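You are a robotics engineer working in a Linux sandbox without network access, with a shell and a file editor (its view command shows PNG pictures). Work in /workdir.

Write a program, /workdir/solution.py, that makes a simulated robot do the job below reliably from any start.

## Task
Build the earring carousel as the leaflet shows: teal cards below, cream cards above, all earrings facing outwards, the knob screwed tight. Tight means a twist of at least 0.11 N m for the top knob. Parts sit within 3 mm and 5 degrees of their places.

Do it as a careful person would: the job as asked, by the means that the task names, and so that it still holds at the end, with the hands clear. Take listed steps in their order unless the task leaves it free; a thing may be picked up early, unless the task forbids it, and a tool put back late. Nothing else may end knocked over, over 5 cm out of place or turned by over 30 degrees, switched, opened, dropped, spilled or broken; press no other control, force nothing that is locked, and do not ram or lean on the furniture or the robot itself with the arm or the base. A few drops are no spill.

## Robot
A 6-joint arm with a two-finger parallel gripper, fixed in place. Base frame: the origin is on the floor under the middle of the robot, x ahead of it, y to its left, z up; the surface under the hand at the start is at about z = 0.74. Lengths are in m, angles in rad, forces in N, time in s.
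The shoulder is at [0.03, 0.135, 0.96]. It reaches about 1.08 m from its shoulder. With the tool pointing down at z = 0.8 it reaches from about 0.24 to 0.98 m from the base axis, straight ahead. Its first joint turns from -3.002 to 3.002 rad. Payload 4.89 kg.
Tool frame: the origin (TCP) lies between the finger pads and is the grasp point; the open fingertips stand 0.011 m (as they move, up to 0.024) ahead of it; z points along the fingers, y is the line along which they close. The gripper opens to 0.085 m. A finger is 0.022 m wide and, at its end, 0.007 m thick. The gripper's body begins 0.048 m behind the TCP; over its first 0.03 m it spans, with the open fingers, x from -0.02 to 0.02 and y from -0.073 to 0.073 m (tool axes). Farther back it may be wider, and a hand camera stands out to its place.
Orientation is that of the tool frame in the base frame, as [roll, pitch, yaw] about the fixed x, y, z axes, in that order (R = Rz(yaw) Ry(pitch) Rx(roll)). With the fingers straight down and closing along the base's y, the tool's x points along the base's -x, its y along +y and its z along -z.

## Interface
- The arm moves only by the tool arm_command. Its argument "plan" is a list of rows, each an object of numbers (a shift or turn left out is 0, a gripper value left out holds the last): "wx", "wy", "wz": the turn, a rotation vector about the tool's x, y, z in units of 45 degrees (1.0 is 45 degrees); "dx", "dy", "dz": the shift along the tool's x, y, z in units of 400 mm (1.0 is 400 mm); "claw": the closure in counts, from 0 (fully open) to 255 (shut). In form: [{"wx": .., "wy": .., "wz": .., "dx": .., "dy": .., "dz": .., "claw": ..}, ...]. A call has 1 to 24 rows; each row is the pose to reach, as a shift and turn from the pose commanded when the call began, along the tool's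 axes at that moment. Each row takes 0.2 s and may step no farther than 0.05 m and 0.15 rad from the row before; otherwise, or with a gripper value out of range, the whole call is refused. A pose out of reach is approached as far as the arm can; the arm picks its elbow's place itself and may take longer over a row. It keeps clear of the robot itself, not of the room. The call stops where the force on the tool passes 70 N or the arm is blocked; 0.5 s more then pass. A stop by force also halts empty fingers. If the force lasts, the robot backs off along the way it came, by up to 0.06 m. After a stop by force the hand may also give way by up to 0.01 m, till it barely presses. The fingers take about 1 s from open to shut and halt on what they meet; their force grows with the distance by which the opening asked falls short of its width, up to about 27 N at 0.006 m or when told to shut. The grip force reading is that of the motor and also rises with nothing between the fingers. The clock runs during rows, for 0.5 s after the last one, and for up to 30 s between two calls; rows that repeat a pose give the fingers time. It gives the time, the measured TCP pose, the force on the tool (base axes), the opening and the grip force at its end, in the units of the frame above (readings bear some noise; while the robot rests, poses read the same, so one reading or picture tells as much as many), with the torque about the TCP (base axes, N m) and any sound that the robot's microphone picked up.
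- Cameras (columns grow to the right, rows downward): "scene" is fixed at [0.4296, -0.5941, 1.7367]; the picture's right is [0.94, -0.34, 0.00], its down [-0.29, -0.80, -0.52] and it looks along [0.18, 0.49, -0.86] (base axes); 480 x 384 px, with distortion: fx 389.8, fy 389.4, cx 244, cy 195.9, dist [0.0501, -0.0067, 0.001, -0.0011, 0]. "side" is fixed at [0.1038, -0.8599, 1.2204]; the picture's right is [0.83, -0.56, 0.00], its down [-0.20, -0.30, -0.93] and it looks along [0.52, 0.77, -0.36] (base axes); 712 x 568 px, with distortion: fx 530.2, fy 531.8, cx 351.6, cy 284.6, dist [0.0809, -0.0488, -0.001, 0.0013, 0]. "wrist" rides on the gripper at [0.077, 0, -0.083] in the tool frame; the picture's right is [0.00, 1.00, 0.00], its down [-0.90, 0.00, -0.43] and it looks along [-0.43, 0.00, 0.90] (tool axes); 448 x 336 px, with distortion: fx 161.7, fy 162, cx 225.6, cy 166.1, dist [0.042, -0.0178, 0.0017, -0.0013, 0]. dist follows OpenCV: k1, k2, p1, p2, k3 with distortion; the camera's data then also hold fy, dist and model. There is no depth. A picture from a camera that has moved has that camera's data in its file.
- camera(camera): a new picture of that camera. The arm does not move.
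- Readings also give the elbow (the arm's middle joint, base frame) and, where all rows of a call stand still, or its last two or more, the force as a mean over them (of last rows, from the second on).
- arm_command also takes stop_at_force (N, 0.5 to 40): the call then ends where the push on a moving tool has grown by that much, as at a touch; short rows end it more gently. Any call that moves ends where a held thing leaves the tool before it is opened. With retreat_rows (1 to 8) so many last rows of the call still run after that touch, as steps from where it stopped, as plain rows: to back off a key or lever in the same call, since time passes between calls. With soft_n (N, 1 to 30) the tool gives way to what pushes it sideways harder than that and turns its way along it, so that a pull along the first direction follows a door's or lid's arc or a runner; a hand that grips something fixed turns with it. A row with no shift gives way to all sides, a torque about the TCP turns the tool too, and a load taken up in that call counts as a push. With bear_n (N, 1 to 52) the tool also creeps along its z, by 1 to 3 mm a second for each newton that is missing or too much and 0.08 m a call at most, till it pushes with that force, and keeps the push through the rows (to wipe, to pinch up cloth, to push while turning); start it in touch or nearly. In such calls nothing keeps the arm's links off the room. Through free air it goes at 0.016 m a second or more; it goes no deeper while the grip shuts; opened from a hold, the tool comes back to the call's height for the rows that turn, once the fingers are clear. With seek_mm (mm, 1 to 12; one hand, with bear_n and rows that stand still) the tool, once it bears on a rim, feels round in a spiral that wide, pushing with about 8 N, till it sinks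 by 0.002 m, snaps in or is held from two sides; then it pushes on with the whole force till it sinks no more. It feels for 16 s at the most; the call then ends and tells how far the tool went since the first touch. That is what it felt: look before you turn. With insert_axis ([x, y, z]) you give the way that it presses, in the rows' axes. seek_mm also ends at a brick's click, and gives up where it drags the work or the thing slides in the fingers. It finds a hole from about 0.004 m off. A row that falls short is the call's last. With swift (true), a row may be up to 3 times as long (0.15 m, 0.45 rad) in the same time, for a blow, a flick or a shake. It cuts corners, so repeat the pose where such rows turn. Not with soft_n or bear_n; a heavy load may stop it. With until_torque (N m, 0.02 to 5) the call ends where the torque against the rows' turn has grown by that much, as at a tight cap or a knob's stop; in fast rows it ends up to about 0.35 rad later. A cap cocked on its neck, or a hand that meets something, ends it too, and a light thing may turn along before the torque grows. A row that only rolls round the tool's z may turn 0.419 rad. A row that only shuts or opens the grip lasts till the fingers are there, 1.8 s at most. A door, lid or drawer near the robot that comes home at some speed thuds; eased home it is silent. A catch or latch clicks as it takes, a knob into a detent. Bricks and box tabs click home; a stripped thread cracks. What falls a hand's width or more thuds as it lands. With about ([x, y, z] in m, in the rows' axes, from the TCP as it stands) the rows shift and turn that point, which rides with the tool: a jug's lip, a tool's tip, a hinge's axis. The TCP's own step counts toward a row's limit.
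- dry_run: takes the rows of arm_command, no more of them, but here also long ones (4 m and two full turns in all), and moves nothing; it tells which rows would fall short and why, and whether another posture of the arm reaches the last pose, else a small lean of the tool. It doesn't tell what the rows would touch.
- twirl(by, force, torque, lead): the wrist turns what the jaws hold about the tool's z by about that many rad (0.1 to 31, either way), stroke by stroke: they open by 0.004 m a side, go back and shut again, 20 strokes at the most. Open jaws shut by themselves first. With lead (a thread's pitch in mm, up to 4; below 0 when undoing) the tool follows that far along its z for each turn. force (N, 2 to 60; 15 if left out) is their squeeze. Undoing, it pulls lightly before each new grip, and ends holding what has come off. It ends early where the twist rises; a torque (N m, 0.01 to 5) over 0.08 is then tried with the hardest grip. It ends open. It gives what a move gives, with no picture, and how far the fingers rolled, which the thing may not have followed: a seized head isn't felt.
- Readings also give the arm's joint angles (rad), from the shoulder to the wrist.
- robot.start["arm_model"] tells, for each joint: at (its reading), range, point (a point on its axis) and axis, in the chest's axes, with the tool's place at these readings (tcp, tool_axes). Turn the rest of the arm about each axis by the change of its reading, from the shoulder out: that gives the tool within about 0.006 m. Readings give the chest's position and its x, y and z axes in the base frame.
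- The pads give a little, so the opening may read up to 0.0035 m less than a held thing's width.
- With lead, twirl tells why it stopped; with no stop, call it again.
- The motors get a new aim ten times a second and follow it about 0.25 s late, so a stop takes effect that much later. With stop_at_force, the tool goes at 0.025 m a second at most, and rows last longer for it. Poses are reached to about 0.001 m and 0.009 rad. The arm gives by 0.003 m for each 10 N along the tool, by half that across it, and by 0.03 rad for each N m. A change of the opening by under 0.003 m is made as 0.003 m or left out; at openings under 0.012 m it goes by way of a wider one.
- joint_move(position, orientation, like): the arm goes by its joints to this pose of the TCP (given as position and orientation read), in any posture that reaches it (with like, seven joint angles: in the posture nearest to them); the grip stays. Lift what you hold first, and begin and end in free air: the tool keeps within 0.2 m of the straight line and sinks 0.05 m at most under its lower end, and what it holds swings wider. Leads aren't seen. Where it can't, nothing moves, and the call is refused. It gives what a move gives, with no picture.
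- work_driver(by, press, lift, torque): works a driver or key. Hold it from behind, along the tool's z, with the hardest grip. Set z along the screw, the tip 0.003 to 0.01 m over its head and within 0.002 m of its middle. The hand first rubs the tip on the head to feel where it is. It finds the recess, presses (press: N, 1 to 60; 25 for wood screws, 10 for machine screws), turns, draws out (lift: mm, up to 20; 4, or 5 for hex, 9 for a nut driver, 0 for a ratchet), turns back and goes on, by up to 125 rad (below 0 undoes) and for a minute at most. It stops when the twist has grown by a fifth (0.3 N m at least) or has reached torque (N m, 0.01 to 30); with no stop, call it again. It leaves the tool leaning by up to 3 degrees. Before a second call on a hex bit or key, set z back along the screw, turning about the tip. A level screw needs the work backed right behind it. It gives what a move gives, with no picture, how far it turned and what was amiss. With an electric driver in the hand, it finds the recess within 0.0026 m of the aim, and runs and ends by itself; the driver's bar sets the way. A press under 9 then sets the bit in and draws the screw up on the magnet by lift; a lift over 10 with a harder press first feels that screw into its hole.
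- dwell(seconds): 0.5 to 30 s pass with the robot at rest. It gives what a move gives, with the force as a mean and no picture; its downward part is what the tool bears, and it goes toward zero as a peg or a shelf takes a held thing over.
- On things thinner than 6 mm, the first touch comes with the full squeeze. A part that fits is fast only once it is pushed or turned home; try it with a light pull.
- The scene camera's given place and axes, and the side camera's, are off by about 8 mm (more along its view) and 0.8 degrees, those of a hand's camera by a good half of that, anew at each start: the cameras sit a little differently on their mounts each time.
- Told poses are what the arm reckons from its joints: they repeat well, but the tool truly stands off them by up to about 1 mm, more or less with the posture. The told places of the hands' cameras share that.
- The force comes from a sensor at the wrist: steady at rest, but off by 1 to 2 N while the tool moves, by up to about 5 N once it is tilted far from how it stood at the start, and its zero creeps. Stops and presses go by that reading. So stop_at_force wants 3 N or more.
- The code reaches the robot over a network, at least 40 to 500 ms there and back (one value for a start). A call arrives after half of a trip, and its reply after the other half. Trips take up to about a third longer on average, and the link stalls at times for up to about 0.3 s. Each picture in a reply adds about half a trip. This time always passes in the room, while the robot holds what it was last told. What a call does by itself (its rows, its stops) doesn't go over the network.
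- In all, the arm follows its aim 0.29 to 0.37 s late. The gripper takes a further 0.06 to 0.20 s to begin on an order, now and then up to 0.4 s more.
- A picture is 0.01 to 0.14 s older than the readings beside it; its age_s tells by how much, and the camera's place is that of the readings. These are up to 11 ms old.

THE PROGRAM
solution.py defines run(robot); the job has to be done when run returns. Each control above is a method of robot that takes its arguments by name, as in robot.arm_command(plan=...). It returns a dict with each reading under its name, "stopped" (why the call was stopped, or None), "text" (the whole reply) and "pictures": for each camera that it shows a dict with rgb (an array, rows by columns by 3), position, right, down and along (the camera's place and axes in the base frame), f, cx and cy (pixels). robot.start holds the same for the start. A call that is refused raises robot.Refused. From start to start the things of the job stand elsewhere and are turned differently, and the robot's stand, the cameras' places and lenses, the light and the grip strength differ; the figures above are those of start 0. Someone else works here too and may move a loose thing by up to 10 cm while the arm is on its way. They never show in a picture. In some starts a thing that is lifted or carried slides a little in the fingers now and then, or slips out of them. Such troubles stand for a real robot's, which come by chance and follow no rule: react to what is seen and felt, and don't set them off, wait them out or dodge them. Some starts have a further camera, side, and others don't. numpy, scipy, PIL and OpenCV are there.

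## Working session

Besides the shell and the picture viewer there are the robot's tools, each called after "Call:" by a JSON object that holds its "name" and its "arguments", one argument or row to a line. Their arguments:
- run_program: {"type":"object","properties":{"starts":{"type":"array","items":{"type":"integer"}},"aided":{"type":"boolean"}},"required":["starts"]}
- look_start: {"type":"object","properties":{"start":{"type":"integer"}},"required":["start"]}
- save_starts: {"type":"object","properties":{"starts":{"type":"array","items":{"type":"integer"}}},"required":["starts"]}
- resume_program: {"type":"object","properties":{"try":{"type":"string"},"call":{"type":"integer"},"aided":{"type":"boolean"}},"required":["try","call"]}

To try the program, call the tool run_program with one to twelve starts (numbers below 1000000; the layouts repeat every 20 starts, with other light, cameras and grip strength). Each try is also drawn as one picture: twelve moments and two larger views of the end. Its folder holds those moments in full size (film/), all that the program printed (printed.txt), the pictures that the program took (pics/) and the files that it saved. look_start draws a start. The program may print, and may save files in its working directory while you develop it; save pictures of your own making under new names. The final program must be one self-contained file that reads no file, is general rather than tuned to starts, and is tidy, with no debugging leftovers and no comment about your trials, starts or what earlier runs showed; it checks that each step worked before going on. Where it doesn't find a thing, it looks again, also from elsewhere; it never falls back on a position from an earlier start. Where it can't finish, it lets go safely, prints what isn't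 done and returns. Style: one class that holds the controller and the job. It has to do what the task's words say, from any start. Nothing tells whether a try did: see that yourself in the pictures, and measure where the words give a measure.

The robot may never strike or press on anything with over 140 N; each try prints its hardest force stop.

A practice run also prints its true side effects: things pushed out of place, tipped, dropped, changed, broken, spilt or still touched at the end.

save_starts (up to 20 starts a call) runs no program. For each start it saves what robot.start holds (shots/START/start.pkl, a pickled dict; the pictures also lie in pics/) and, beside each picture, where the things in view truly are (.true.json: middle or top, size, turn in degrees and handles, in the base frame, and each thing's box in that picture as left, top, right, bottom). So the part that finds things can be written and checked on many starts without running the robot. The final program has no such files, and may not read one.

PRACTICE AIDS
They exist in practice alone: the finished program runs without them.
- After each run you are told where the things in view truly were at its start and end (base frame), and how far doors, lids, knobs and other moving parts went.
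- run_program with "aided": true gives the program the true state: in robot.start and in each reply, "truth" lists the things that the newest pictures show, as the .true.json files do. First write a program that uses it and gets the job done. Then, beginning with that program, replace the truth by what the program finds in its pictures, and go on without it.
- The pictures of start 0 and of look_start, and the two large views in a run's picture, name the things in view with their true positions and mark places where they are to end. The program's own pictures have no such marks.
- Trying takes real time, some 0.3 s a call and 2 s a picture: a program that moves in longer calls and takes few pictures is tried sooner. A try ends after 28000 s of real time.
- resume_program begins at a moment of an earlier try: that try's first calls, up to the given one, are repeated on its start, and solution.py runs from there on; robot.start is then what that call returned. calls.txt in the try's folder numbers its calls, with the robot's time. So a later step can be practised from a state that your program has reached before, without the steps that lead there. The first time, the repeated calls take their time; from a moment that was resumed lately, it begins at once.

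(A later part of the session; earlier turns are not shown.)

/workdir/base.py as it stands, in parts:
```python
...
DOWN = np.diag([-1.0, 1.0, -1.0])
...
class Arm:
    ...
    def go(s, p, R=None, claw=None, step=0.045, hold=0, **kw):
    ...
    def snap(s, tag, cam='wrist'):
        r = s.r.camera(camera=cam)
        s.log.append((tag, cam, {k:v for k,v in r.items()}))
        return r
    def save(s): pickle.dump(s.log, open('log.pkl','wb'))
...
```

View /workdir/v/a.png

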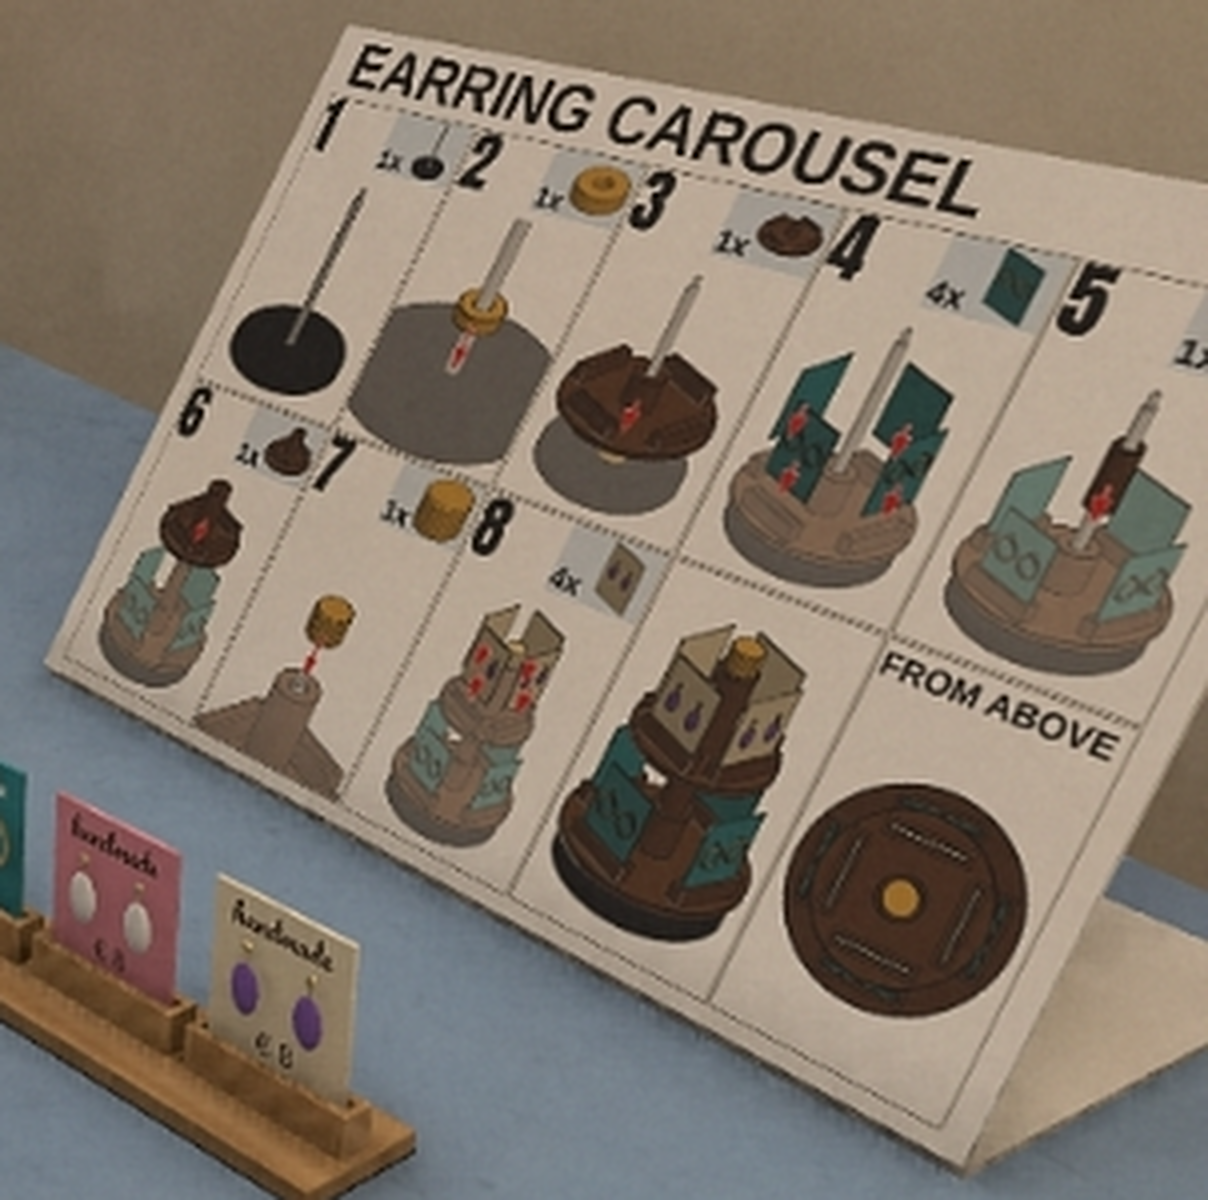

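Call:
{"name": "run_program", "arguments": {
  "starts": [0],
  "aided": true
}}

```text
start 0: the program ran to its end; ended at 48 s after 36 calls; force stops 0; side effects: none; picture: runs/002_start0/film.png
truly, at the start (base frame, m): carousel foot middle [0.538, -0.06, 0.842], turned 79.0 degrees; bearing ring middle [0.797, 0.428, 0.745], turned 68.0 degrees; spacer tube middle [0.786, 0.105, 0.767], turned -164.0 degrees; large tier middle [0.469, 0.152, 0.76], turned -132.0 degrees; earring card middle [0.718, 0.209, 0.782], turned -94.0 degrees; earring card middle [0.705, 0.005, 0.782], turned -94.0 degrees; earring card middle [0.807, -0.246, 0.782], turned -87.0 degrees; earring card middle [0.81, -0.313, 0.782], turned -87.0 degrees; small tier middle [0.49, -0.281, 0.775], turned -128.0 degrees; earring card middle [0.713, 0.141, 0.782], turned -94.0 degrees; earring card middle [0.7, -0.063, 0.782], turned -94.0 degrees; earring card middle [0.803, -0.178, 0.782], turned -87.0 degrees; earring card middle [0.817, -0.449, 0.782], turned -87.0 degrees; top knob middle [0.694, -0.358, 0.749], turned 153.0 degrees; earring card middle [0.709, 0.073, 0.782], turned -94.0 degrees; card rack middle [0.711, 0.073, 0.751], turned -94.0 degrees
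truly, at the end (base frame, m): carousel foot middle [0.538, -0.06, 0.842], turned 79.0 degrees; bearing ring middle [0.797, 0.428, 0.745], turned 68.0 degrees; spacer tube middle [0.786, 0.105, 0.767], turned -164.0 degrees; large tier middle [0.469, 0.152, 0.76], turned -132.0 degrees; earring card middle [0.718, 0.209, 0.782], turned -94.0 degrees; earring card middle [0.705, 0.005, 0.782], turned -94.0 degrees; earring card middle [0.807, -0.246, 0.782], turned -87.0 degrees; earring card middle [0.81, -0.313, 0.782], turned -87.0 degrees; small tier middle [0.49, -0.281, 0.775], turned -128.0 degrees; earring card middle [0.713, 0.141, 0.782], turned -94.0 degrees; earring card middle [0.7, -0.063, 0.782], turned -94.0 degrees; earring card middle [0.803, -0.178, 0.782], turned -87.0 degrees; earring card middle [0.817, -0.449, 0.782], turned -87.0 degrees; top knob middle [0.694, -0.358, 0.749], turned 153.0 degrees; leaflet middle [0.999, -0.29, 0.873], turned -88.0 degrees; earring card middle [0.813, -0.381, 0.782], turned -87.0 degrees
est axes: [[1.0, 0.0, 0.0], [0.0, 1.0, 0.0], [0.0, 0.0, 1.0]]
0.6290721893310547 dict_keys(['stopped', 'text', 'taken', 'truth', 'pictures']) dict_keys(['wrist'])
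taken
go [0.5023 0.152  0.8217] err mm [-0.84  0.1   0.13] mrad [-0.5  1.   1.8] F [0.6, -0.7, 0.2] w 0.0851 0.1 t 3.3
go [0.48  0.158 0.812] err mm [-0.47  0.21  0.  ] mrad [-2.   2.3  0.6] F [-0.2, -0.1, 0.4] w 0.0851 0.1 t 5.3
go [0.4777 0.143  0.812 ] err mm [-0.01  0.07  0.1 ] mrad [ 3.2 -1.9 -2.6] F [-0.2, 0.0, 0.2] w 0.0851 0.0 t 8.2
go [0.55 0.15 0.95] err mm [-0.1  0.1  0.1] mrad [-0.4  5.   1.6] F [-0.6, 0.8, 0.1] w 0.0851 0.1 t 10.4
go [0.688 0.005 0.848] err mm [-0.24 -0.4  -0.43] mrad [3.4 3.  2.6] F [-0.6, -0.6, 0.2] w 0.0851 0.1 t 12.2
go [0.7078 0.209  0.8407] err mm [-0.51  0.7   0.  ] mrad [-1.5  1.   1.1] F [-0.5, 0.0, 0.2] w 0.0851 0.0 t 14.3
go [0.7  0.3  0.95] err mm [ 0.3 -0.2 -0.8] mrad [-1.6  0.  -0.4] F [-0.3, 0.2, 0.2] w 0.0851 0.0 t 16.9
go [0.8181 0.428  0.779 ] err mm [-0.3 -0.2 -0.3] mrad [-3.6  2.  -0.4] F [0.3, 0.7, 0.3] w 0.0851 0.0 t 18.9
go [0.7  0.3  0.95] err mm [ 0.4 -0.2 -0.2] mrad [ 1.6 -4.   0.6] F [0.0, -0.2, -0.6] w 0.0851 0.0 t 21.0
go [0.8086 0.105  0.8385] err mm [-0.48  1.1  -0.08] mrad [-0.6 -3.   1.7] F [0.0, -0.2, 0.4] w 0.0851 0.1 t 23.9
go [0.7  0.1  1.05] err mm [-0.   0.6  0.1] mrad [ 3.6 -2.  -0.6] F [-0.1, 0.1, -0.2] w 0.0851 0.1 t 26.0
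go [ 0.5548 -0.06    0.973 ] err mm [-0.   0.9 -0. ] mrad [ 5.6 -2.  -0.6] F [0.6, 0.0, 0.7] w 0.0851 0.1 t 28.0
go [ 0.5276 -0.06    0.975 ] err mm [-0.09  0.   -0.58] mrad [1.3 3.  1.5] F [0.0, 0.2, -0.1] w 0.0851 0.0 t 30.8
go [ 0.49 -0.1   1.05] err mm [-0.5 -0.2  0.2] mrad [-1.6 -2.   1.6] F [0.0, -0.5, 0.1] w 0.0851 0.0 t 32.8
go [ 0.49 -0.28  1.05] err mm [ 0.4  1.  -0.1] mrad [-1.6 -0.   1.6] F [0.3, 0.6, 0.0] w 0.0851 0.1 t 35.2
go [ 0.5126 -0.281   0.8385] err mm [ 0.72  1.1  -0.08] mrad [ 1.6 -3.  -0.9] F [-0.1, 0.2, 0.8] w 0.0851 0.0 t 37.0
go [ 0.4969 -0.2831  0.843 ] err mm [ 0.08  0.84 -0.69] mrad [-0.3  1.1 -1.7] F [0.2, 0.5, -0.2] w 0.0851 0.1 t 39.8
go [ 0.6  -0.35  0.9 ] err mm [ 0.1  0.3 -1.2] mrad [ 3.6  5.  -0.6] F [-0.3, 0.0, -0.3] w 0.0851 0.1 t 41.5
go [ 0.7151 -0.358   0.784 ] err mm [ 0.1  0.5 -0.4] mrad [ 3.6  5.  -1.6] F [0.3, 0.4, -0.2] w 0.0851 0.0 t 43.1
go [ 0.6  -0.35  0.95] err mm [ 0.1 -0.1 -1. ] mrad [ 1.6 -0.  -1.6] F [-0.1, 0.5, -0.1] w 0.0851 0.0 t 45.1
go [ 0.8798 -0.3     0.9651] err mm [ 0.22  0.9  -1.02] mrad [ 0.3  2.  -0.4] F [-1.4, 0.5, 0.2] w 0.0851 0.0 t 47.5
```

```bash
cd /workdir; ls runs/002_start0 runs/002_start0/pics | head -40; head -c 2500 runs/002_start0/printed.txt; head -8 runs/002_start0/calls.txt
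cat > vv.py <<'E'
import pickle, numpy as np, cv2
def load(run): return pickle.load(open(f'runs/{run}/log.pkl','rb'))
def montage(ims, cols, path, scale=1):
    ims=[cv2.resize(i,None,fx=scale,fy=scale,interpolation=cv2.INTER_CUBIC) if scale!=1 else i for i in ims]
    h=max(i.shape[0] for i in ims); w=max(i.shape[1] for i in ims)
    rows=(len(ims)+cols-1)//cols
    M=np.zeros((rows*h,cols*w,3),np.uint8)
    for k,i in enumerate(ims):
        M[k//cols*h:k//cols*h+i.shape[0],k%cols*w:k%cols*w+i.shape[1]]=i
    cv2.imwrite(path,M[:,:,::-1])
E
python3 - <<'E'
from vv import *
L=load('002_start0')
ims=[l[2]['pictures']['wrist']['rgb'] for l in L]
print([l[0] for l in L])
montage([i[20:290,90:360] for i in ims[1:7]],3,'v/a.png',2.4)
montage([i[20:290,90:360] for i in ims[7:13]],3,'v/b.png',2.4)
montage([ims[13][::-1,::-1]],1,'v/c.png',2.5)
E
```

```text
runs/002_start0:
calls.txt
film
film.png
log.pkl
pics
printed.txt
solution.py

runs/002_start0/pics:
000_scene.json
000_scene.png
000_side.json
000_side.png
000_wrist.json
000_wrist.png
002_wrist.json
002_wrist.png
004_wrist.json
004_wrist.png
007_wrist.json
007_wrist.png
009_wrist.json
009_wrist.png
013_wrist.json
013_wrist.png
015_wrist.json
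015_wrist.png
019_wrist.json
019_wrist.png
023_wrist.json
023_wrist.png
026_wrist.json
026_wrist.png
029_wrist.json
029_wrist.png
034_wrist.json
034_wrist.png
036_wrist.json
036_wrist.png
<class 'list'> [{'name': 'carousel foot', 'centre': [0.538, -0.06, 0.842], 'size': [0.14, 0.14, 0.203], 'yaw': 79.0, 'tilt': 0, 'foot_top_z': [0.74, 0.943]}, {'name': 'bearing ring', 'centre': [0.797, 0.428, 0.745], 'size': [0.033, 0.033, 0.01], 'yaw': 68.0, 'tilt': 0, 'foot_top_z': [0.74, 0.75]}, {'name': 'spacer tube', 'centre': [0.786, 0.105, 0.767], 'size': [0.023, 0.023, 0.055], 'yaw': -164.0, 'tilt': 0, 'foot_top_z': [0.74, 0.795]}, {'name': 'large tier', 'centre': [0.469, 0.152, 0.76], 'size': [0.151, 0.151, 0.04], 'yaw': -132.0, 'tilt': 0, 'foot_top_z': [0.74, 0.78]}, {'name': 'earring card', 'centre
['Refused', 'start']
go [0.45 0.15 1.  ] err mm [-0.8  0.1 -0.1] mrad [ 3.6 -1.  -0.4] F [0.3, 0.2, -0.1] w 0.0851 0.1 t 1.3
1.1348152160644531 dict_keys(['stopped', 'text', 'clock', 'position', 'orientation', 'ft_force', 'ft_torque', 'width', 'finger_force', 'joint angles', 'elbow', "joints allow a turn about the tool's z of", 'chest position', 'chest axes', 'truth', 'pictures']) dict_keys([])
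clock: 1.3
position: [0.4492, 0.1501, 0.9999]
orientation: [3.138, 0.001, -3.142]
ft_force: [0.3, 0.2, -0.1]
ft_torque: [-0.03, 0.04, -0.02]
width: 0.0851
finger_force: 0.1
joint angles: [0.038, -0.173, 0.0, 2.1, 1.93, 1.567, 0.038]
elbow: [-0.013, 0.0039, 1.3791]
joints allow a turn about the tool's z of: [2.967, -2.967]
chest position: [-0.0001, -0.0, 0.96]
chest axes: [[1.0, 0.0, 0.0], [0.0, 1.0, 0.0], [0.0, 0.0, 1.0]]
0.6290721893310547 dict_keys(['stopped', 'text', 'taken', 'truth', 'pictures']) dict_keys(['wrist'])
taken
go [0.5023 0.152  0.8217] err mm [-0.84  0.1   0.13] mrad [-0.5  1.   1.8] F [0.6, -0.7, 0.2] w 0.0851 0.1 t 3.3
go [0.48  0.158 0.812] err mm [-0.47  0.21  0.  ] mrad [-2.   2.3  0.6] F [-0.2, -0.1, 0.4] w 0.0851 0.1 t 5.3
go [0.4777 0.143  0.812 ] err mm [-0.01  0.07  0.1 ] mrad [ 3.2 -1.9 -2.6] F [-0.2, 0.0, 0.2] w 0.0851 0.0 t 8.2
go [0.55 0.15 0.95] err mm [-0.1  0.1  0.1] mrad [-0.4  5.   1.6] F [-0.6, 0.8, 0.1] w 0.0851 0.1 t 10.4
go [0.688 0.005 0.848] err mm [-0.24 -0.4  -0.43] mrad [3.4 3.  2.6] F [-0.6, -0.6, 0.2] w 0.0851 0.1 t 12.2
go [0.7078 0.209  0.8407] err mm [-0.51  0.7   0.  ] mrad [-1.5  1.   1.1] F [-0.5, 0.0, 0.2] w 0.0851 0.0 t 14.3
go [0.7  0.3  0.95] err mm [ 0.3 -0.2 -0.8] mrad [-1.6  0.  -0.4] F [-0.3, 0.2, 0.2] w 0.0851 0.0 t 16.9
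go [0.8181 0.428  0.779 ] err mm [-0.3 -0.2 -0.3] mrad [-3.6  2.  -0.4] F [0.3, 0.7, 0.3] w 0.0851 0.0 t 18.9
go [0.7  0.3  0.95] err mm [ 0.4 -0.2 -0.2] mrad [ 1.6 -4.   0.6] F [0.0,1 1.3 s arm_command
2 1.5 s camera
3 3.3 s arm_command
4 3.4 s camera
5 5.3 s arm_command
6 5.4 s camera
7 8.2 s arm_command
8 8.4 s camera
['first', 'lt', 'lt', 'lt', 'card', 'card', 'ring', 'spacer', 'rod', 'rod', 'st', 'st', 'knob', 'leaflet']
```

View /workdir/v/a.png

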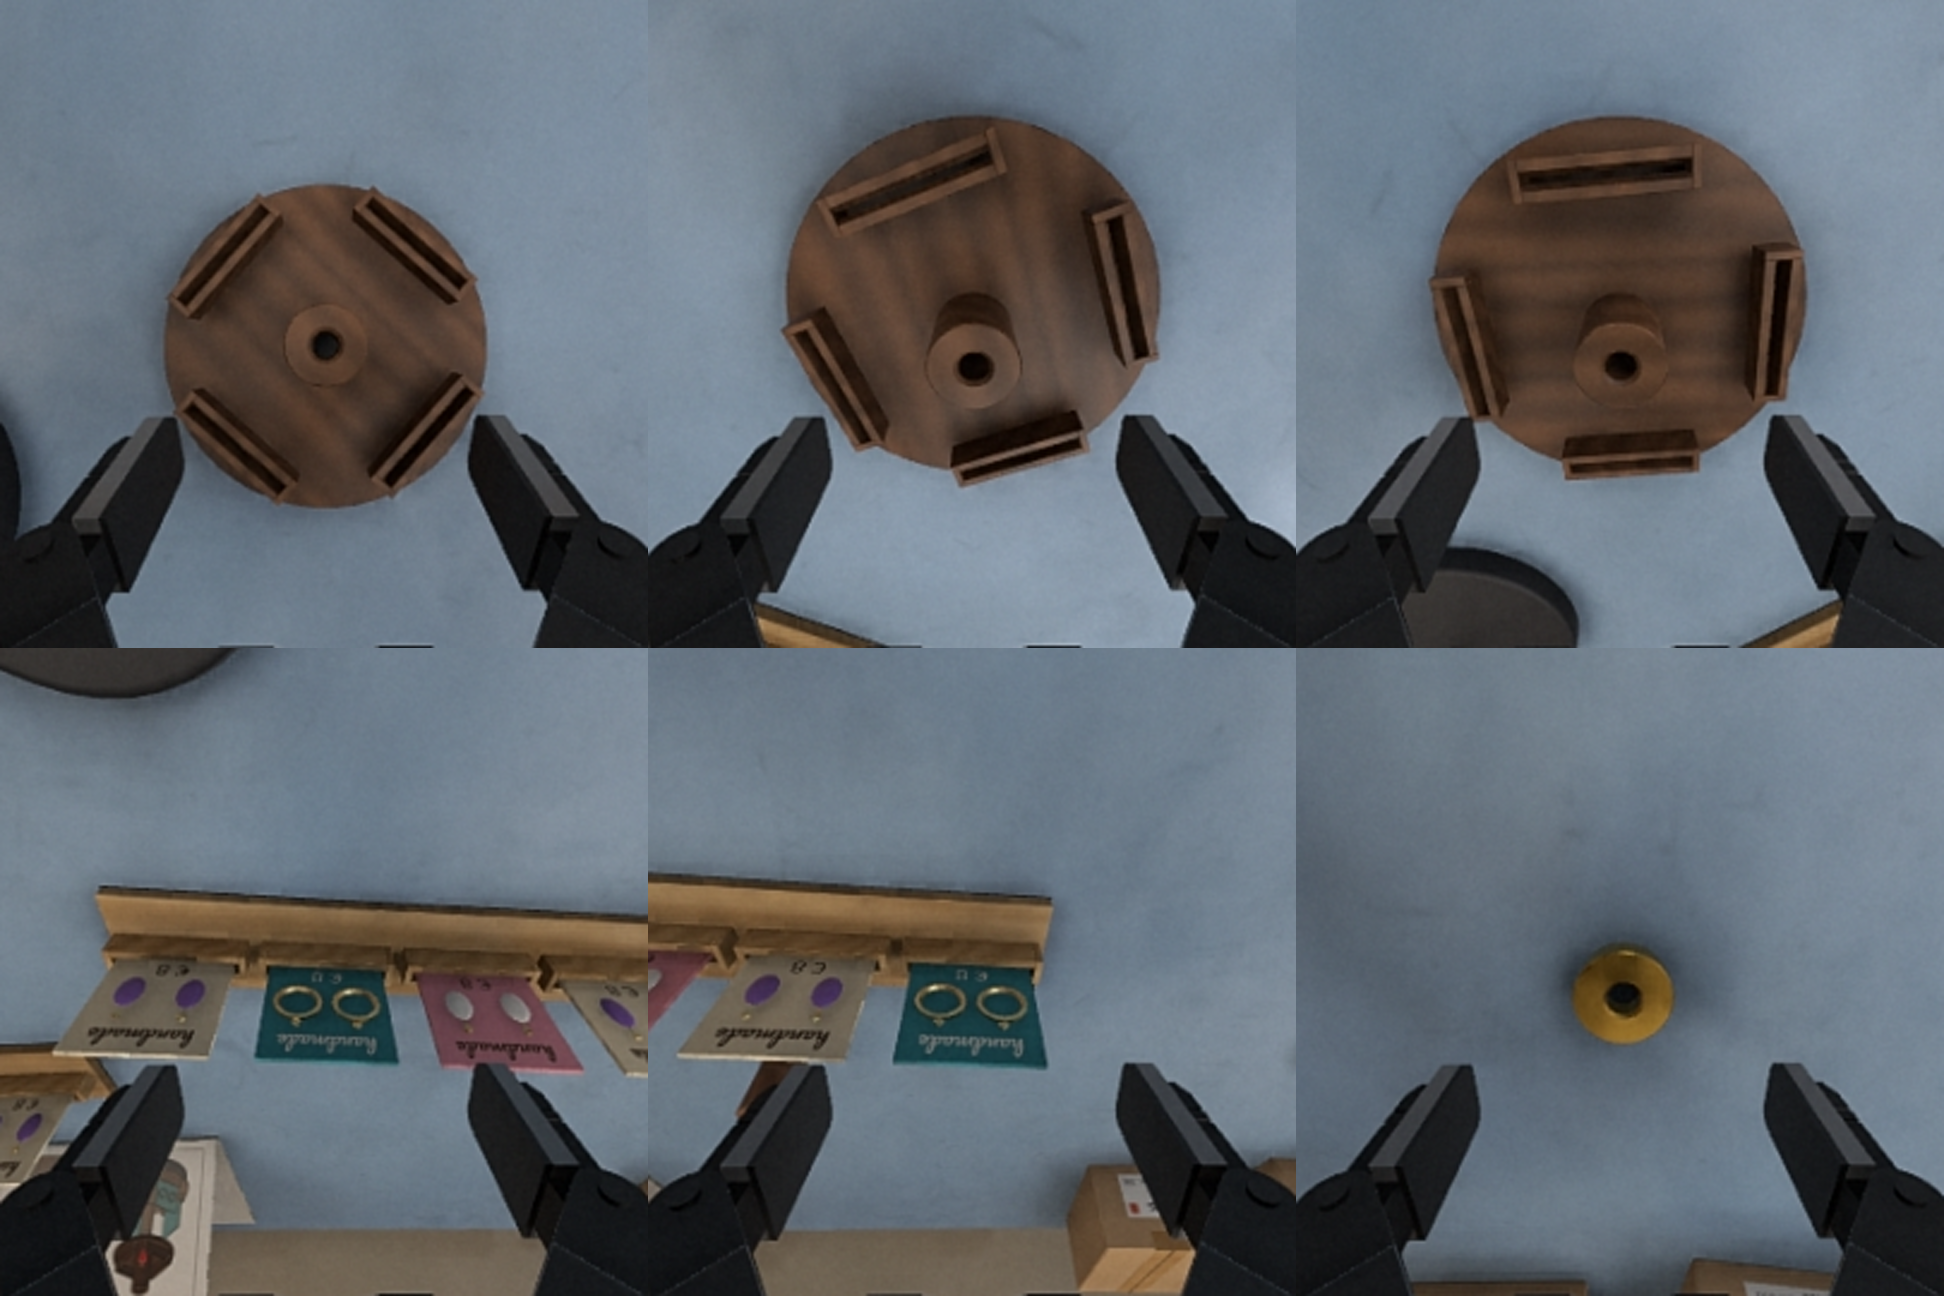

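View /workdir/v/b.png

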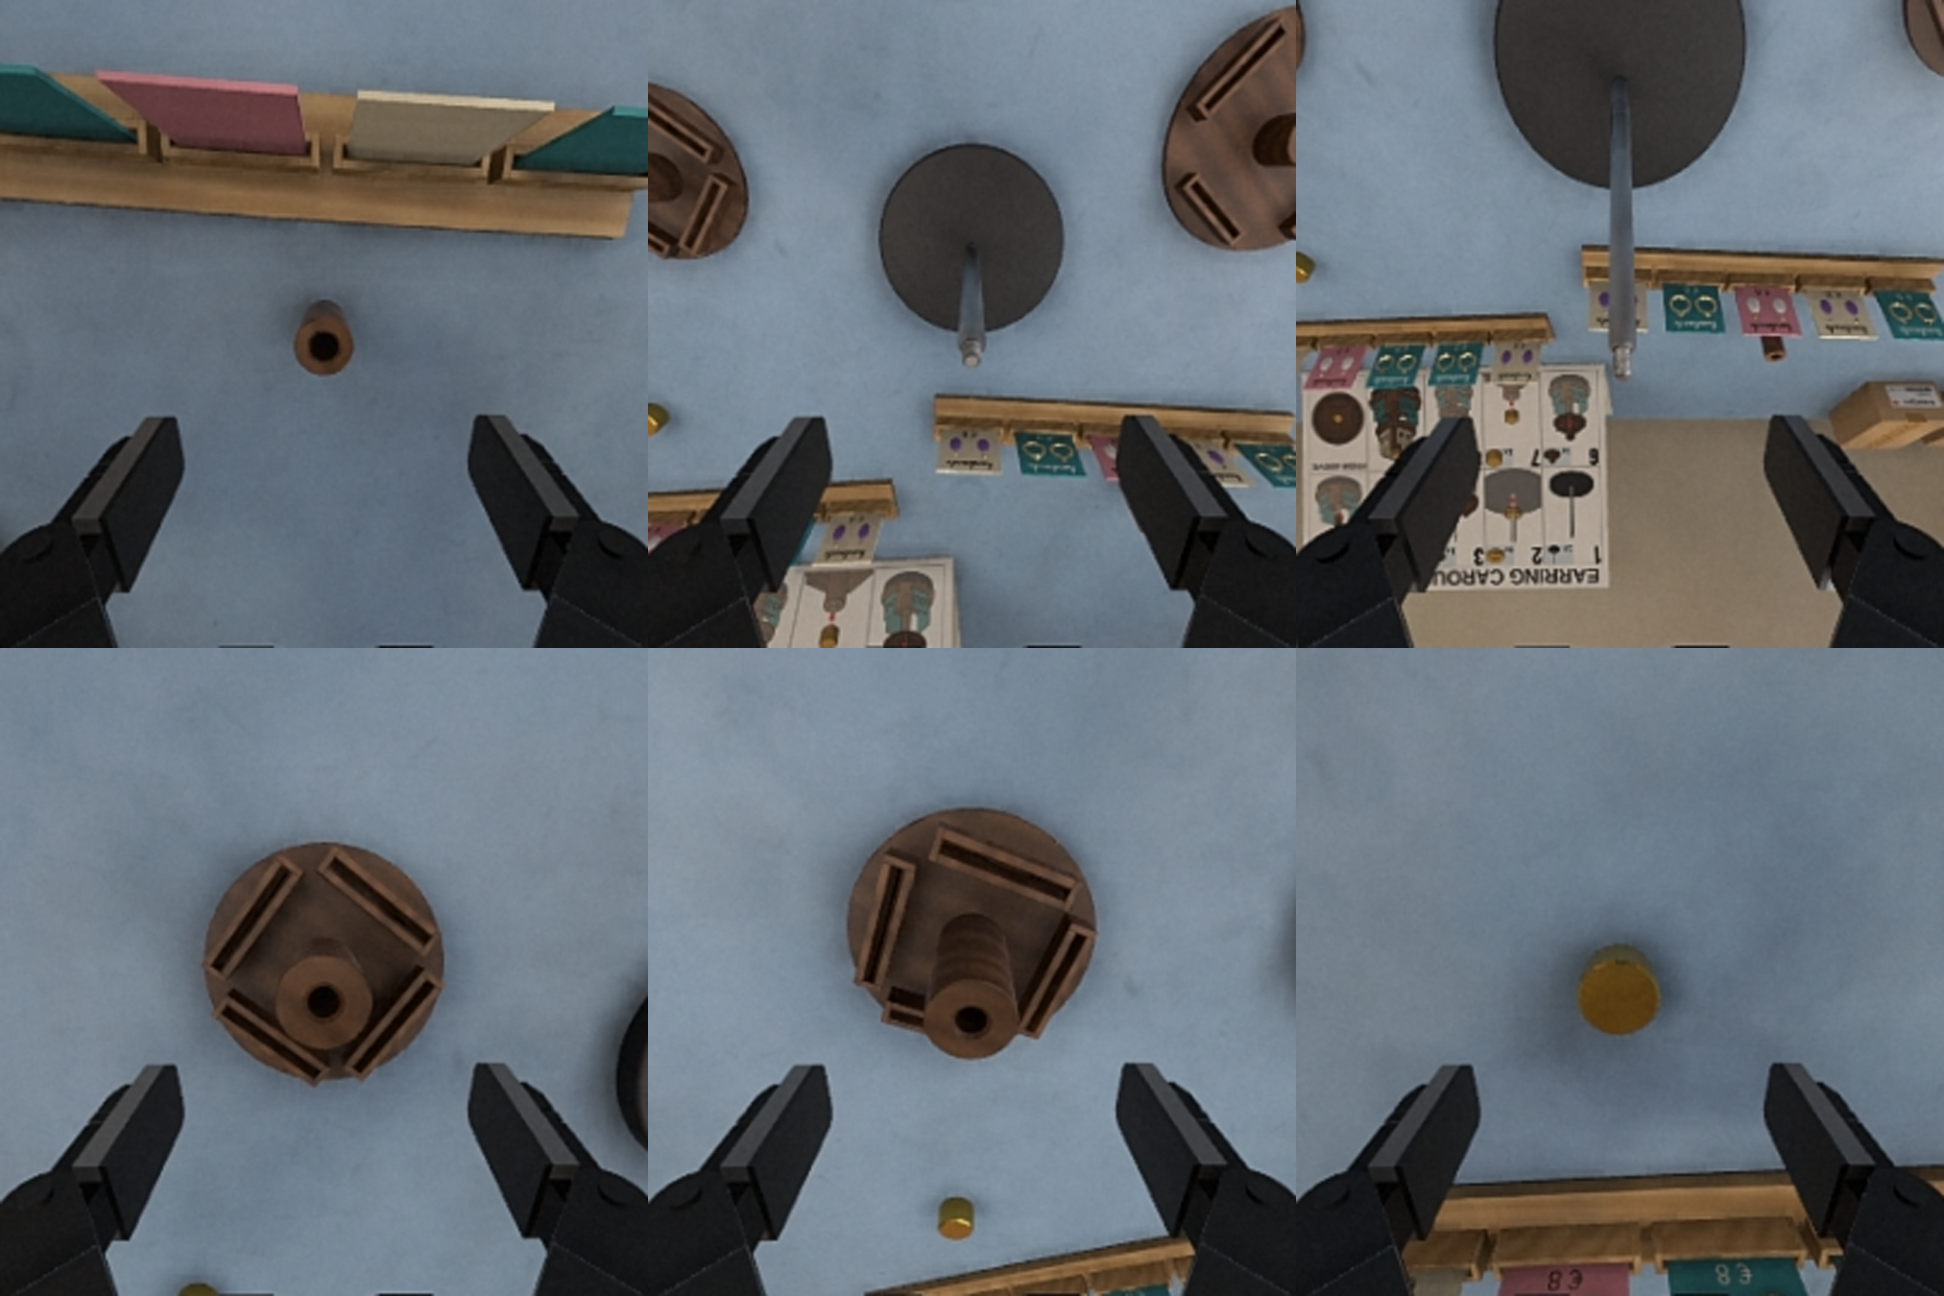

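View /workdir/v/c.png

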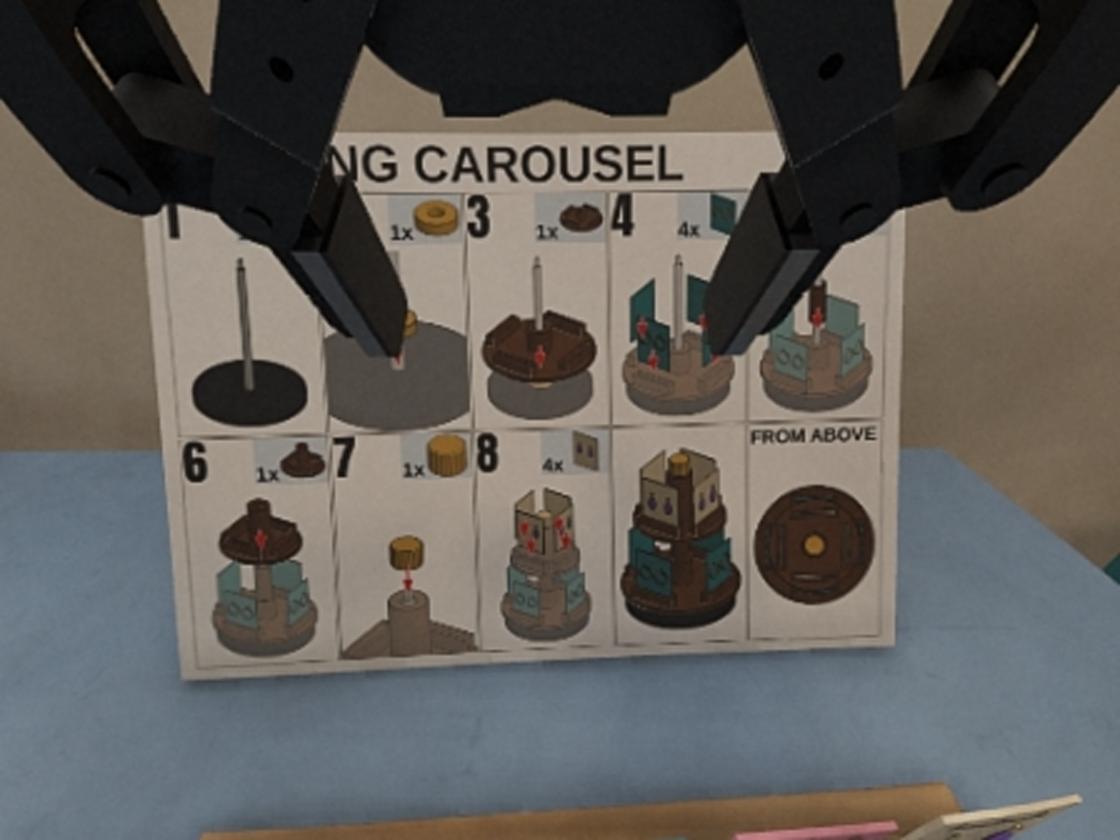

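```bash
cd /workdir; cat > geo0.py <<'E'
from vv import *
from scipy.spatial.transform import Rotation as Rot
def proj(p,X):
    Rm=np.array([p['right'],p['down'],p['along']]); Y=(X-np.array(p['position']))@Rm.T
    x=Y[...,0]/Y[...,2]; y=Y[...,1]/Y[...,2]; r=x*x+y*y; k1,k2,p1,p2,k3=p['dist']
    g=1+k1*r+k2*r*r
    return np.stack([p['f']*(x*g+2*p1*x*y+p2*(r+2*x*x))+p['cx'], p['fy']*(y*g+p1*(r+2*y*y)+2*p2*x*y)+p['cy']],-1)
def rect(p,c,u,v,half,res=0.0002,grid=True):
    a=np.arange(-half[0],half[0],res); b=np.arange(-half[1],half[1],res)
    X=np.array(c)+a[None,:,None]*np.array(u)+b[:,None,None]*np.array(v)
    uv=proj(p,X).astype(np.float32)
    im=cv2.remap(p['rgb'],uv[...,0],uv[...,1],cv2.INTER_CUBIC)
    im=np.clip(im*1.6,0,255).astype(np.uint8)
    if grid:
        for i in np.arange(-20,21)*0.01:
            for j in np.arange(-20,21)*0.01:
                cv2.circle(im,(int(round((i+half[0])/res)),int(round((j+half[1])/res))),1,(0,255,0) if abs(i*j)>1e-9 else (255,0,0),-1)
    return im
E
python3 - <<'E'
from geo0 import *
L=load('002_start0')
P=[l[2]['pictures']['wrist'] for l in L]
a=np.radians(-132); u=[np.cos(a),np.sin(a),0]; v=[np.sin(a),-np.cos(a),0]
ims=[rect(P[i],[0.469,0.152,0.761],u,v,(0.08,0.08),0.00025) for i in (1,2,3)]
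a=np.radians(-128); u=[np.cos(a),np.sin(a),0]; v=[np.sin(a),-np.cos(a),0]
ims+=[rect(P[i],[0.49,-0.281,0.761],u,v,(0.08,0.08),0.00025) for i in (10,11)]
ims+=[rect(P[9],[0.538,-0.06,0.9],[0,-1,0],[0,0,-1],(0.048,0.048),0.00015)]
montage(ims,3,'v/a.png')
E
```

```text
(no output)
```

View /workdir/v/a.png

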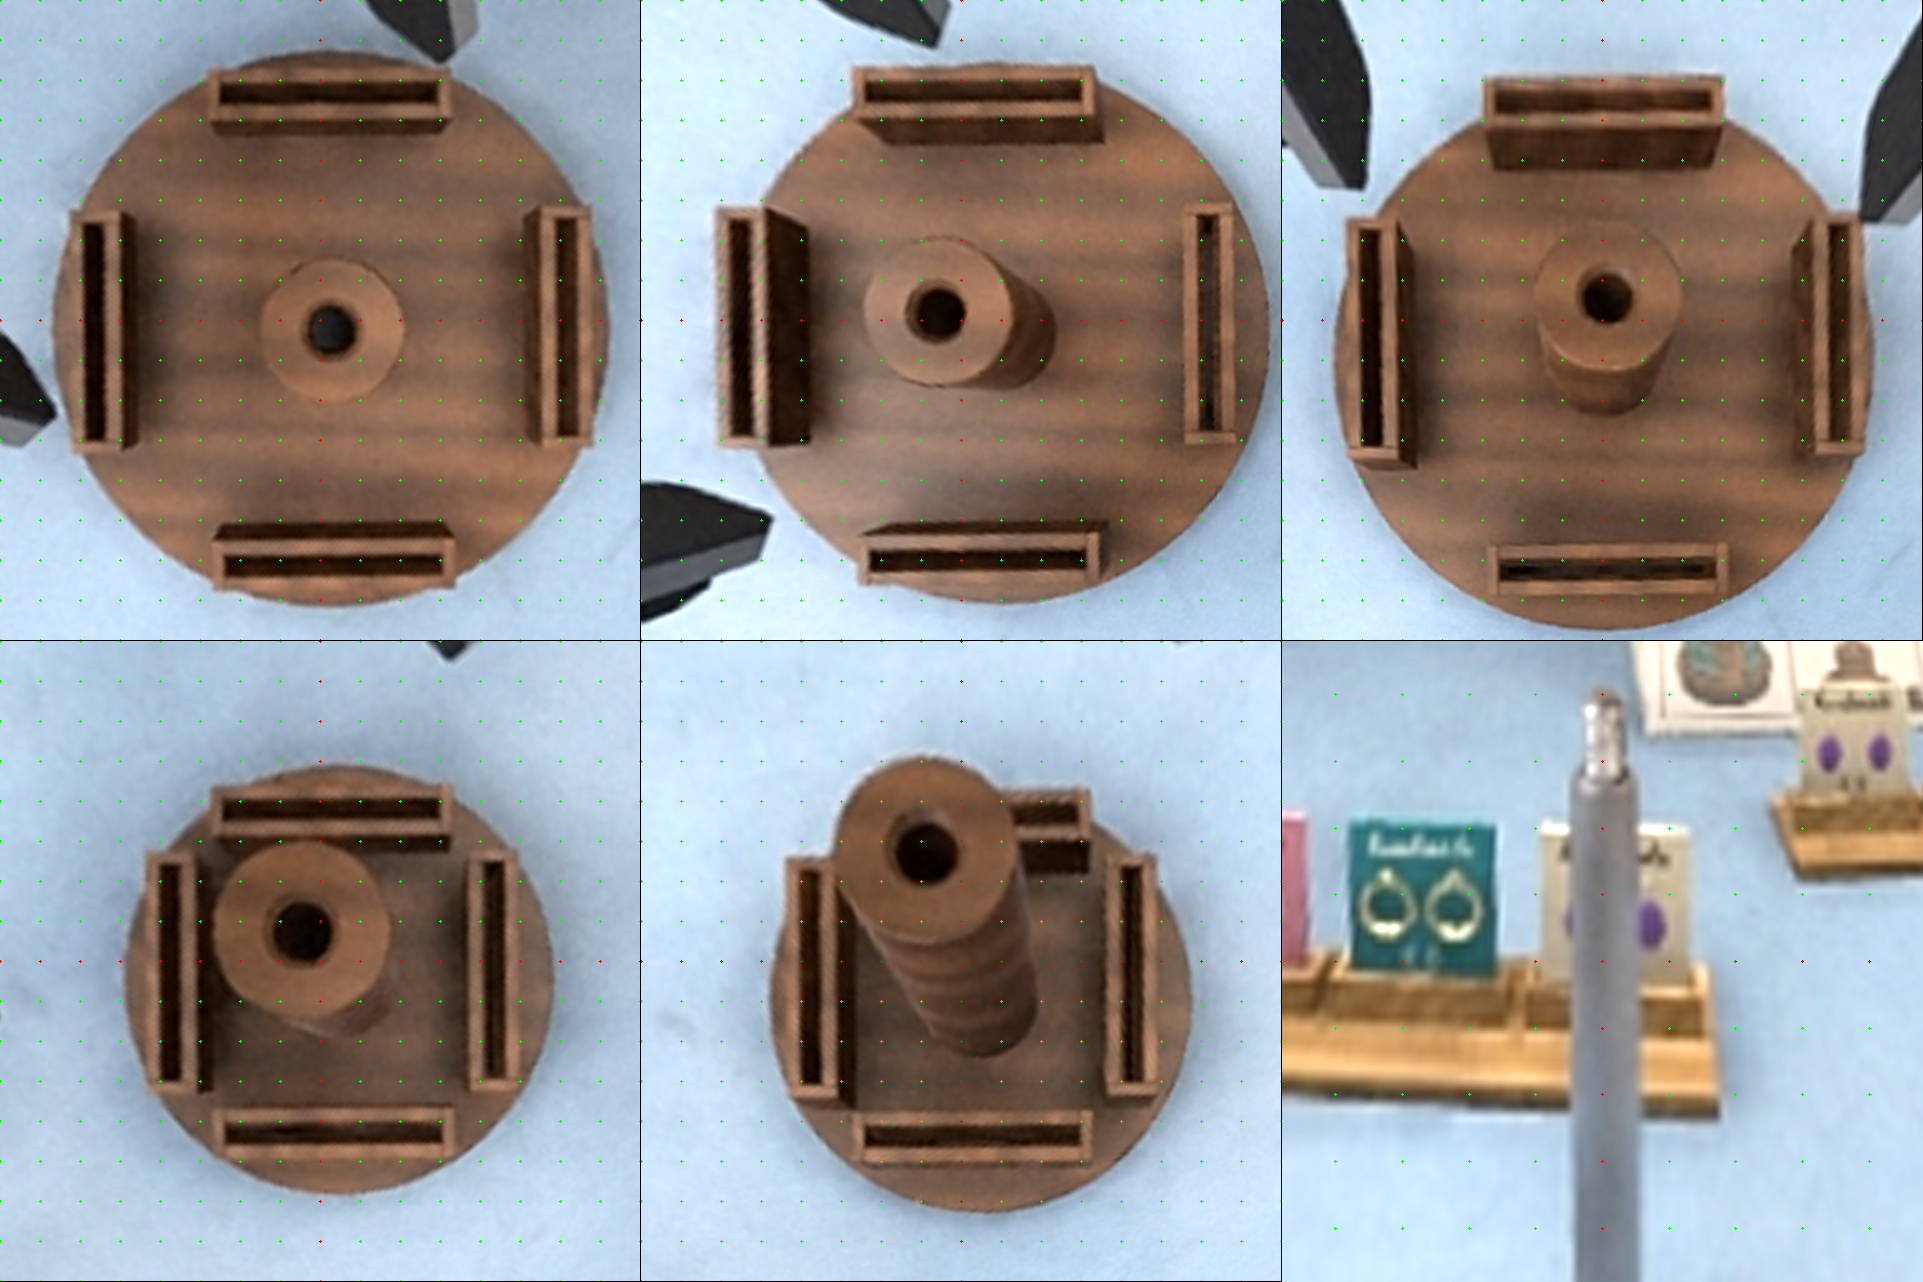

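```bash
cd /workdir; cat > e2.py <<'E'
def run(robot):
    A = Arm(robot)
    c = robot.start['pictures']['side']
    r,d,a,p = [np.array(c[k]) for k in ('right','down','along','position')]
    A.go([0.45,0.1,1.15],DOWN); A.go([0.4,-0.45,1.1],DOWN)
    for k in range(3):
        x = robot.dwell(seconds=0.5); print(x['position'], x['orientation'])
    tcp = p + 0.42*a + 0.10*d
    def frame(y):
        x = np.cross(y,d); return Rot.from_matrix(np.array([x,y,d]).T).as_matrix()
    for tag,y in (('y',a),('x',-r),('x2',r)):
        for claw in (0,150,255):
            A.go(tcp, frame(y), claw=claw, hold=6)
            A.snap((tag,claw,A.last['position'],A.last['orientation'],A.last['width']),'side')
            if tag=='y': A.snap((tag,claw,A.last['position'],A.last['orientation'],A.last['width']),'wrist')
        if tag=='x': A.go(tcp, frame(a))
    for claw in (0,25,50,75,100,125,150,175,200,210,220,225,230,240,255,220,200,150):
        x=robot.arm_command(plan=[dict(claw=claw)]); print(claw,x['width'],x['finger_force'],x['clock'])
    print(robot.dry_run(plan=[dict(dz=0.5),dict(dy=2.0)]))
    A.save()
E
cat base.py e2.py > solution.py
```

```text
(no output)
```

Call:
{"name": "run_program", "arguments": {
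  "starts": [0],
  "aided": true
}}

```text
start 0: the program ran to its end; ended at 67 s after 46 calls; force stops 0; side effects: none; picture: runs/003_start0/film.png
truly, at the start (base frame, m): carousel foot middle [0.538, -0.06, 0.842], turned 79.0 degrees; bearing ring middle [0.797, 0.428, 0.745], turned 68.0 degrees; spacer tube middle [0.786, 0.105, 0.767], turned -164.0 degrees; large tier middle [0.469, 0.152, 0.76], turned -132.0 degrees; earring card middle [0.718, 0.209, 0.782], turned -94.0 degrees; earring card middle [0.705, 0.005, 0.782], turned -94.0 degrees; earring card middle [0.807, -0.246, 0.782], turned -87.0 degrees; earring card middle [0.81, -0.313, 0.782], turned -87.0 degrees; small tier middle [0.49, -0.281, 0.775], turned -128.0 degrees; earring card middle [0.713, 0.141, 0.782], turned -94.0 degrees; earring card middle [0.7, -0.063, 0.782], turned -94.0 degrees; earring card middle [0.803, -0.178, 0.782], turned -87.0 degrees; earring card middle [0.817, -0.449, 0.782], turned -87.0 degrees; top knob middle [0.694, -0.358, 0.749], turned 153.0 degrees; earring card middle [0.709, 0.073, 0.782], turned -94.0 degrees; card rack middle [0.711, 0.073, 0.751], turned -94.0 degrees
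truly, at the end (base frame, m): carousel foot middle [0.538, -0.06, 0.842], turned 79.0 degrees; bearing ring middle [0.797, 0.428, 0.745], turned 68.0 degrees; spacer tube middle [0.786, 0.105, 0.767], turned -164.0 degrees; large tier middle [0.469, 0.152, 0.76], turned -132.0 degrees; earring card middle [0.718, 0.209, 0.782], turned -94.0 degrees; earring card middle [0.705, 0.005, 0.782], turned -94.0 degrees; earring card middle [0.807, -0.246, 0.782], turned -87.0 degrees; earring card middle [0.81, -0.313, 0.782], turned -87.0 degrees; small tier middle [0.49, -0.281, 0.775], turned -128.0 degrees; earring card middle [0.713, 0.141, 0.782], turned -94.0 degrees; earring card middle [0.7, -0.063, 0.782], turned -94.0 degrees; earring card middle [0.803, -0.178, 0.782], turned -87.0 degrees; earring card middle [0.817, -0.449, 0.782], turned -87.0 degrees; top knob middle [0.694, -0.358, 0.749], turned 153.0 degrees

230 0.0092 0.1 60.7
240 0.0049 0.2 62.3
255 0.0 21.3 63.4
220 0.0121 0.0 64.8
200 0.018 0.1 65.9
150 0.0347 0.0 67.1
{'stopped': None, 'text': 'would fall short: row 2 (row 2: joint 3 at its end (1 is at the shoulder); short by 0.462 m and 0.0 rad; no clear posture reaches the last pose from here)', 'would fall short': 'row 2 (row 2: joint 3 at its end (1 is at the shoulder); short by 0.462 m and 0.0 rad; no clear posture reaches the last pose from here)', 'truth': [{'name': 'carousel foot', 'centre': [0.538, -0.06, 0.842], 'size': [0.14, 0.14, 0.203], 'yaw': 79.0, 'tilt': 0, 'foot_top_z': [0.74, 0.943]}, {'name': 'bearing ring', 'centre': [0.797, 0.428, 0.745], 'size': [0.033, 0.033, 0.01], 'yaw': 68.0, 'tilt': 0, 'foot_top_z': [0.74, 0.75]}, {'name': 'spacer tube', 'centre': [0.786, 0.105, 0.767], 'size': [0.023, 0.023, 0.055], 'yaw': -164.0, 'tilt':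 0, 'foot_top_z': [0.74, 0.795]}, {'name': 'large tier', 'centre': [0.469, 0.152, 0.76], 'size': [0.151, 0.151, 0.04], 'yaw': -132.0, 'tilt': 0, 'foot_top_z': [0.74, 0.78]}, {'name': 'earring card', 'centre': [0.718, 0.209, 0.782], 'size': [0.052, 0.004, 0.068], 'yaw': -94.0, 'tilt': 1, 'foot_top_z': [0.748, 0.816]}, {'name': 'earring card', 'centre': [0.705, 0.005, 0.782], 'size': [0.052, 0.004, 0.068], 'yaw': -94.0, 'tilt': 1, 'foot_top_z': [0.748, 0.816]}, {'name': 'earring card', 'centre': [0.807, -0.246, 0.782], 'size': [0.052, 0.004, 0.068], 'yaw': -87.0, 'tilt': 1, 'foot_top_z': [0.748, 0.816]}, {'name': 'earring card', 'centre': [0.81, -0.313, 0.782], 'size': [0.052, 0.004, 0.068], 'yaw': -87.0, 'tilt': 1, 'foot_top_z': [0.748, 0.816]}, {'name': 'small tier', 'centre': [0.49, -0.281, 0.775], 'size': [0.117, 0.117, 0.07], 'yaw': -128.0, 'tilt': 0, 'foot_top_z': [0.74, 0.81]}, {'name': 'earring card', 'centre': [0.713, 0.141, 0.782], 'size': [0.052, 0.004, 0.068], 'yaw': -94.0, 'tilt': 1, 'foot_top_z': [0.748, 0.816]}, {'name': 'earring card', 'centre': [0.7, -0.063, 0.782], 'size': [0.052, 0.004, 0.068], 'yaw': -94.0, 'tilt': 1, 'foot_top_z': [0.748, 0.816]}, {'name': 'earring card', 'centre': [0.803, -0.178, 0.782], 'size': [0.052, 0.004, 0.068], 'yaw': -87.0, 'tilt': 1, 'foot_top_z': [0.748, 0.816]}, {'name': 'earring card', 'centre': [0.817, -0.449, 0.782], 'size': [0.052, 0.004, 0.068], 'yaw': -87.0, 'tilt': 1, 'foot_top_z': [0.748, 0.816]}, {'name': 'top knob', 'centre': [0.694, -0.358, 0.749], 'size': [0.026, 0.026, 0.018], 'yaw': 153.0, 'tilt': 0, 'foot_top_z': [0.74, 0.758]}], 'pictures': {}}
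```

```bash
cd /workdir; head -n -1 runs/003_start0/printed.txt | cut -c1-150 | sed -n '1,6p;16,40p'; python3 - <<'E'
from geo0 import *
L=load('003_start0')
ims=[]
for tag,cam,r in L:
    if cam!='side': continue
    t,claw,pos,ori,w=tag
    R=Rot.from_euler('xyz',ori).as_matrix()
    if t=='y' and claw==150 or t=='x2' and claw!=0: continue
    u=R[:,0] if t=='y' else R[:,1]
    im=rect(r['pictures']['side'],np.array(pos)-0.07*R[:,2],u,R[:,2],(0.12,0.11),0.0004)
    im=(255*(im/255.)**0.6).astype(np.uint8)
    ims.append(im)
montage(ims,3,'v/a.png')
montage([r['pictures']['wrist']['rgb'] for t,c,r in L if c=='wrist'],3,'v/b.png',1.3)
E
```

```text
go [0.45 0.1  1.15] err mm [ 0.2  0.1 -0.2] mrad [ 3.6 -1.  -0.4] F [-0.1, 0.8, -0.4] w 0.0851 0.1 t 1.7
go [ 0.4  -0.45  1.1 ] err mm [ 0.  -0.4 -0.7] mrad [ 1.6 -0.  -0.4] F [-0.5, 0.4, 0.0] w 0.0851 0.2 t 5.2
[0.4001, -0.4499, 1.0994] [-3.141, 0.0, -3.141]
[0.4001, -0.4499, 1.0993] [-3.141, 0.0, -3.141]
[0.4001, -0.4499, 1.0993] [-3.141, 0.0, -3.141]
go [ 0.3035 -0.566   0.9751] err mm [ 0.37  0.12 -0.24] mrad [3.7 2.3 1.3] F [-0.2, 0.5, 0.4] w 0.0851 0.0 t 11.6
0 0.0851 0.1 45.3
25 0.0772 0.1 46.4
50 0.0684 0.0 47.6
75 0.0605 0.1 48.7
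100 0.0524 0.0 49.9
125 0.0432 0.1 51.2
150 0.0353 0.1 52.6
175 0.0272 0.0 53.9
200 0.018 0.0 55.1
210 0.0151 0.1 56.6
220 0.0112 0.0 58.2
225 0.0092 0.1 59.8
230 0.0092 0.1 60.7
240 0.0049 0.2 62.3
255 0.0 21.3 63.4
220 0.0121 0.0 64.8
200 0.018 0.1 65.9
150 0.0347 0.0 67.1
```

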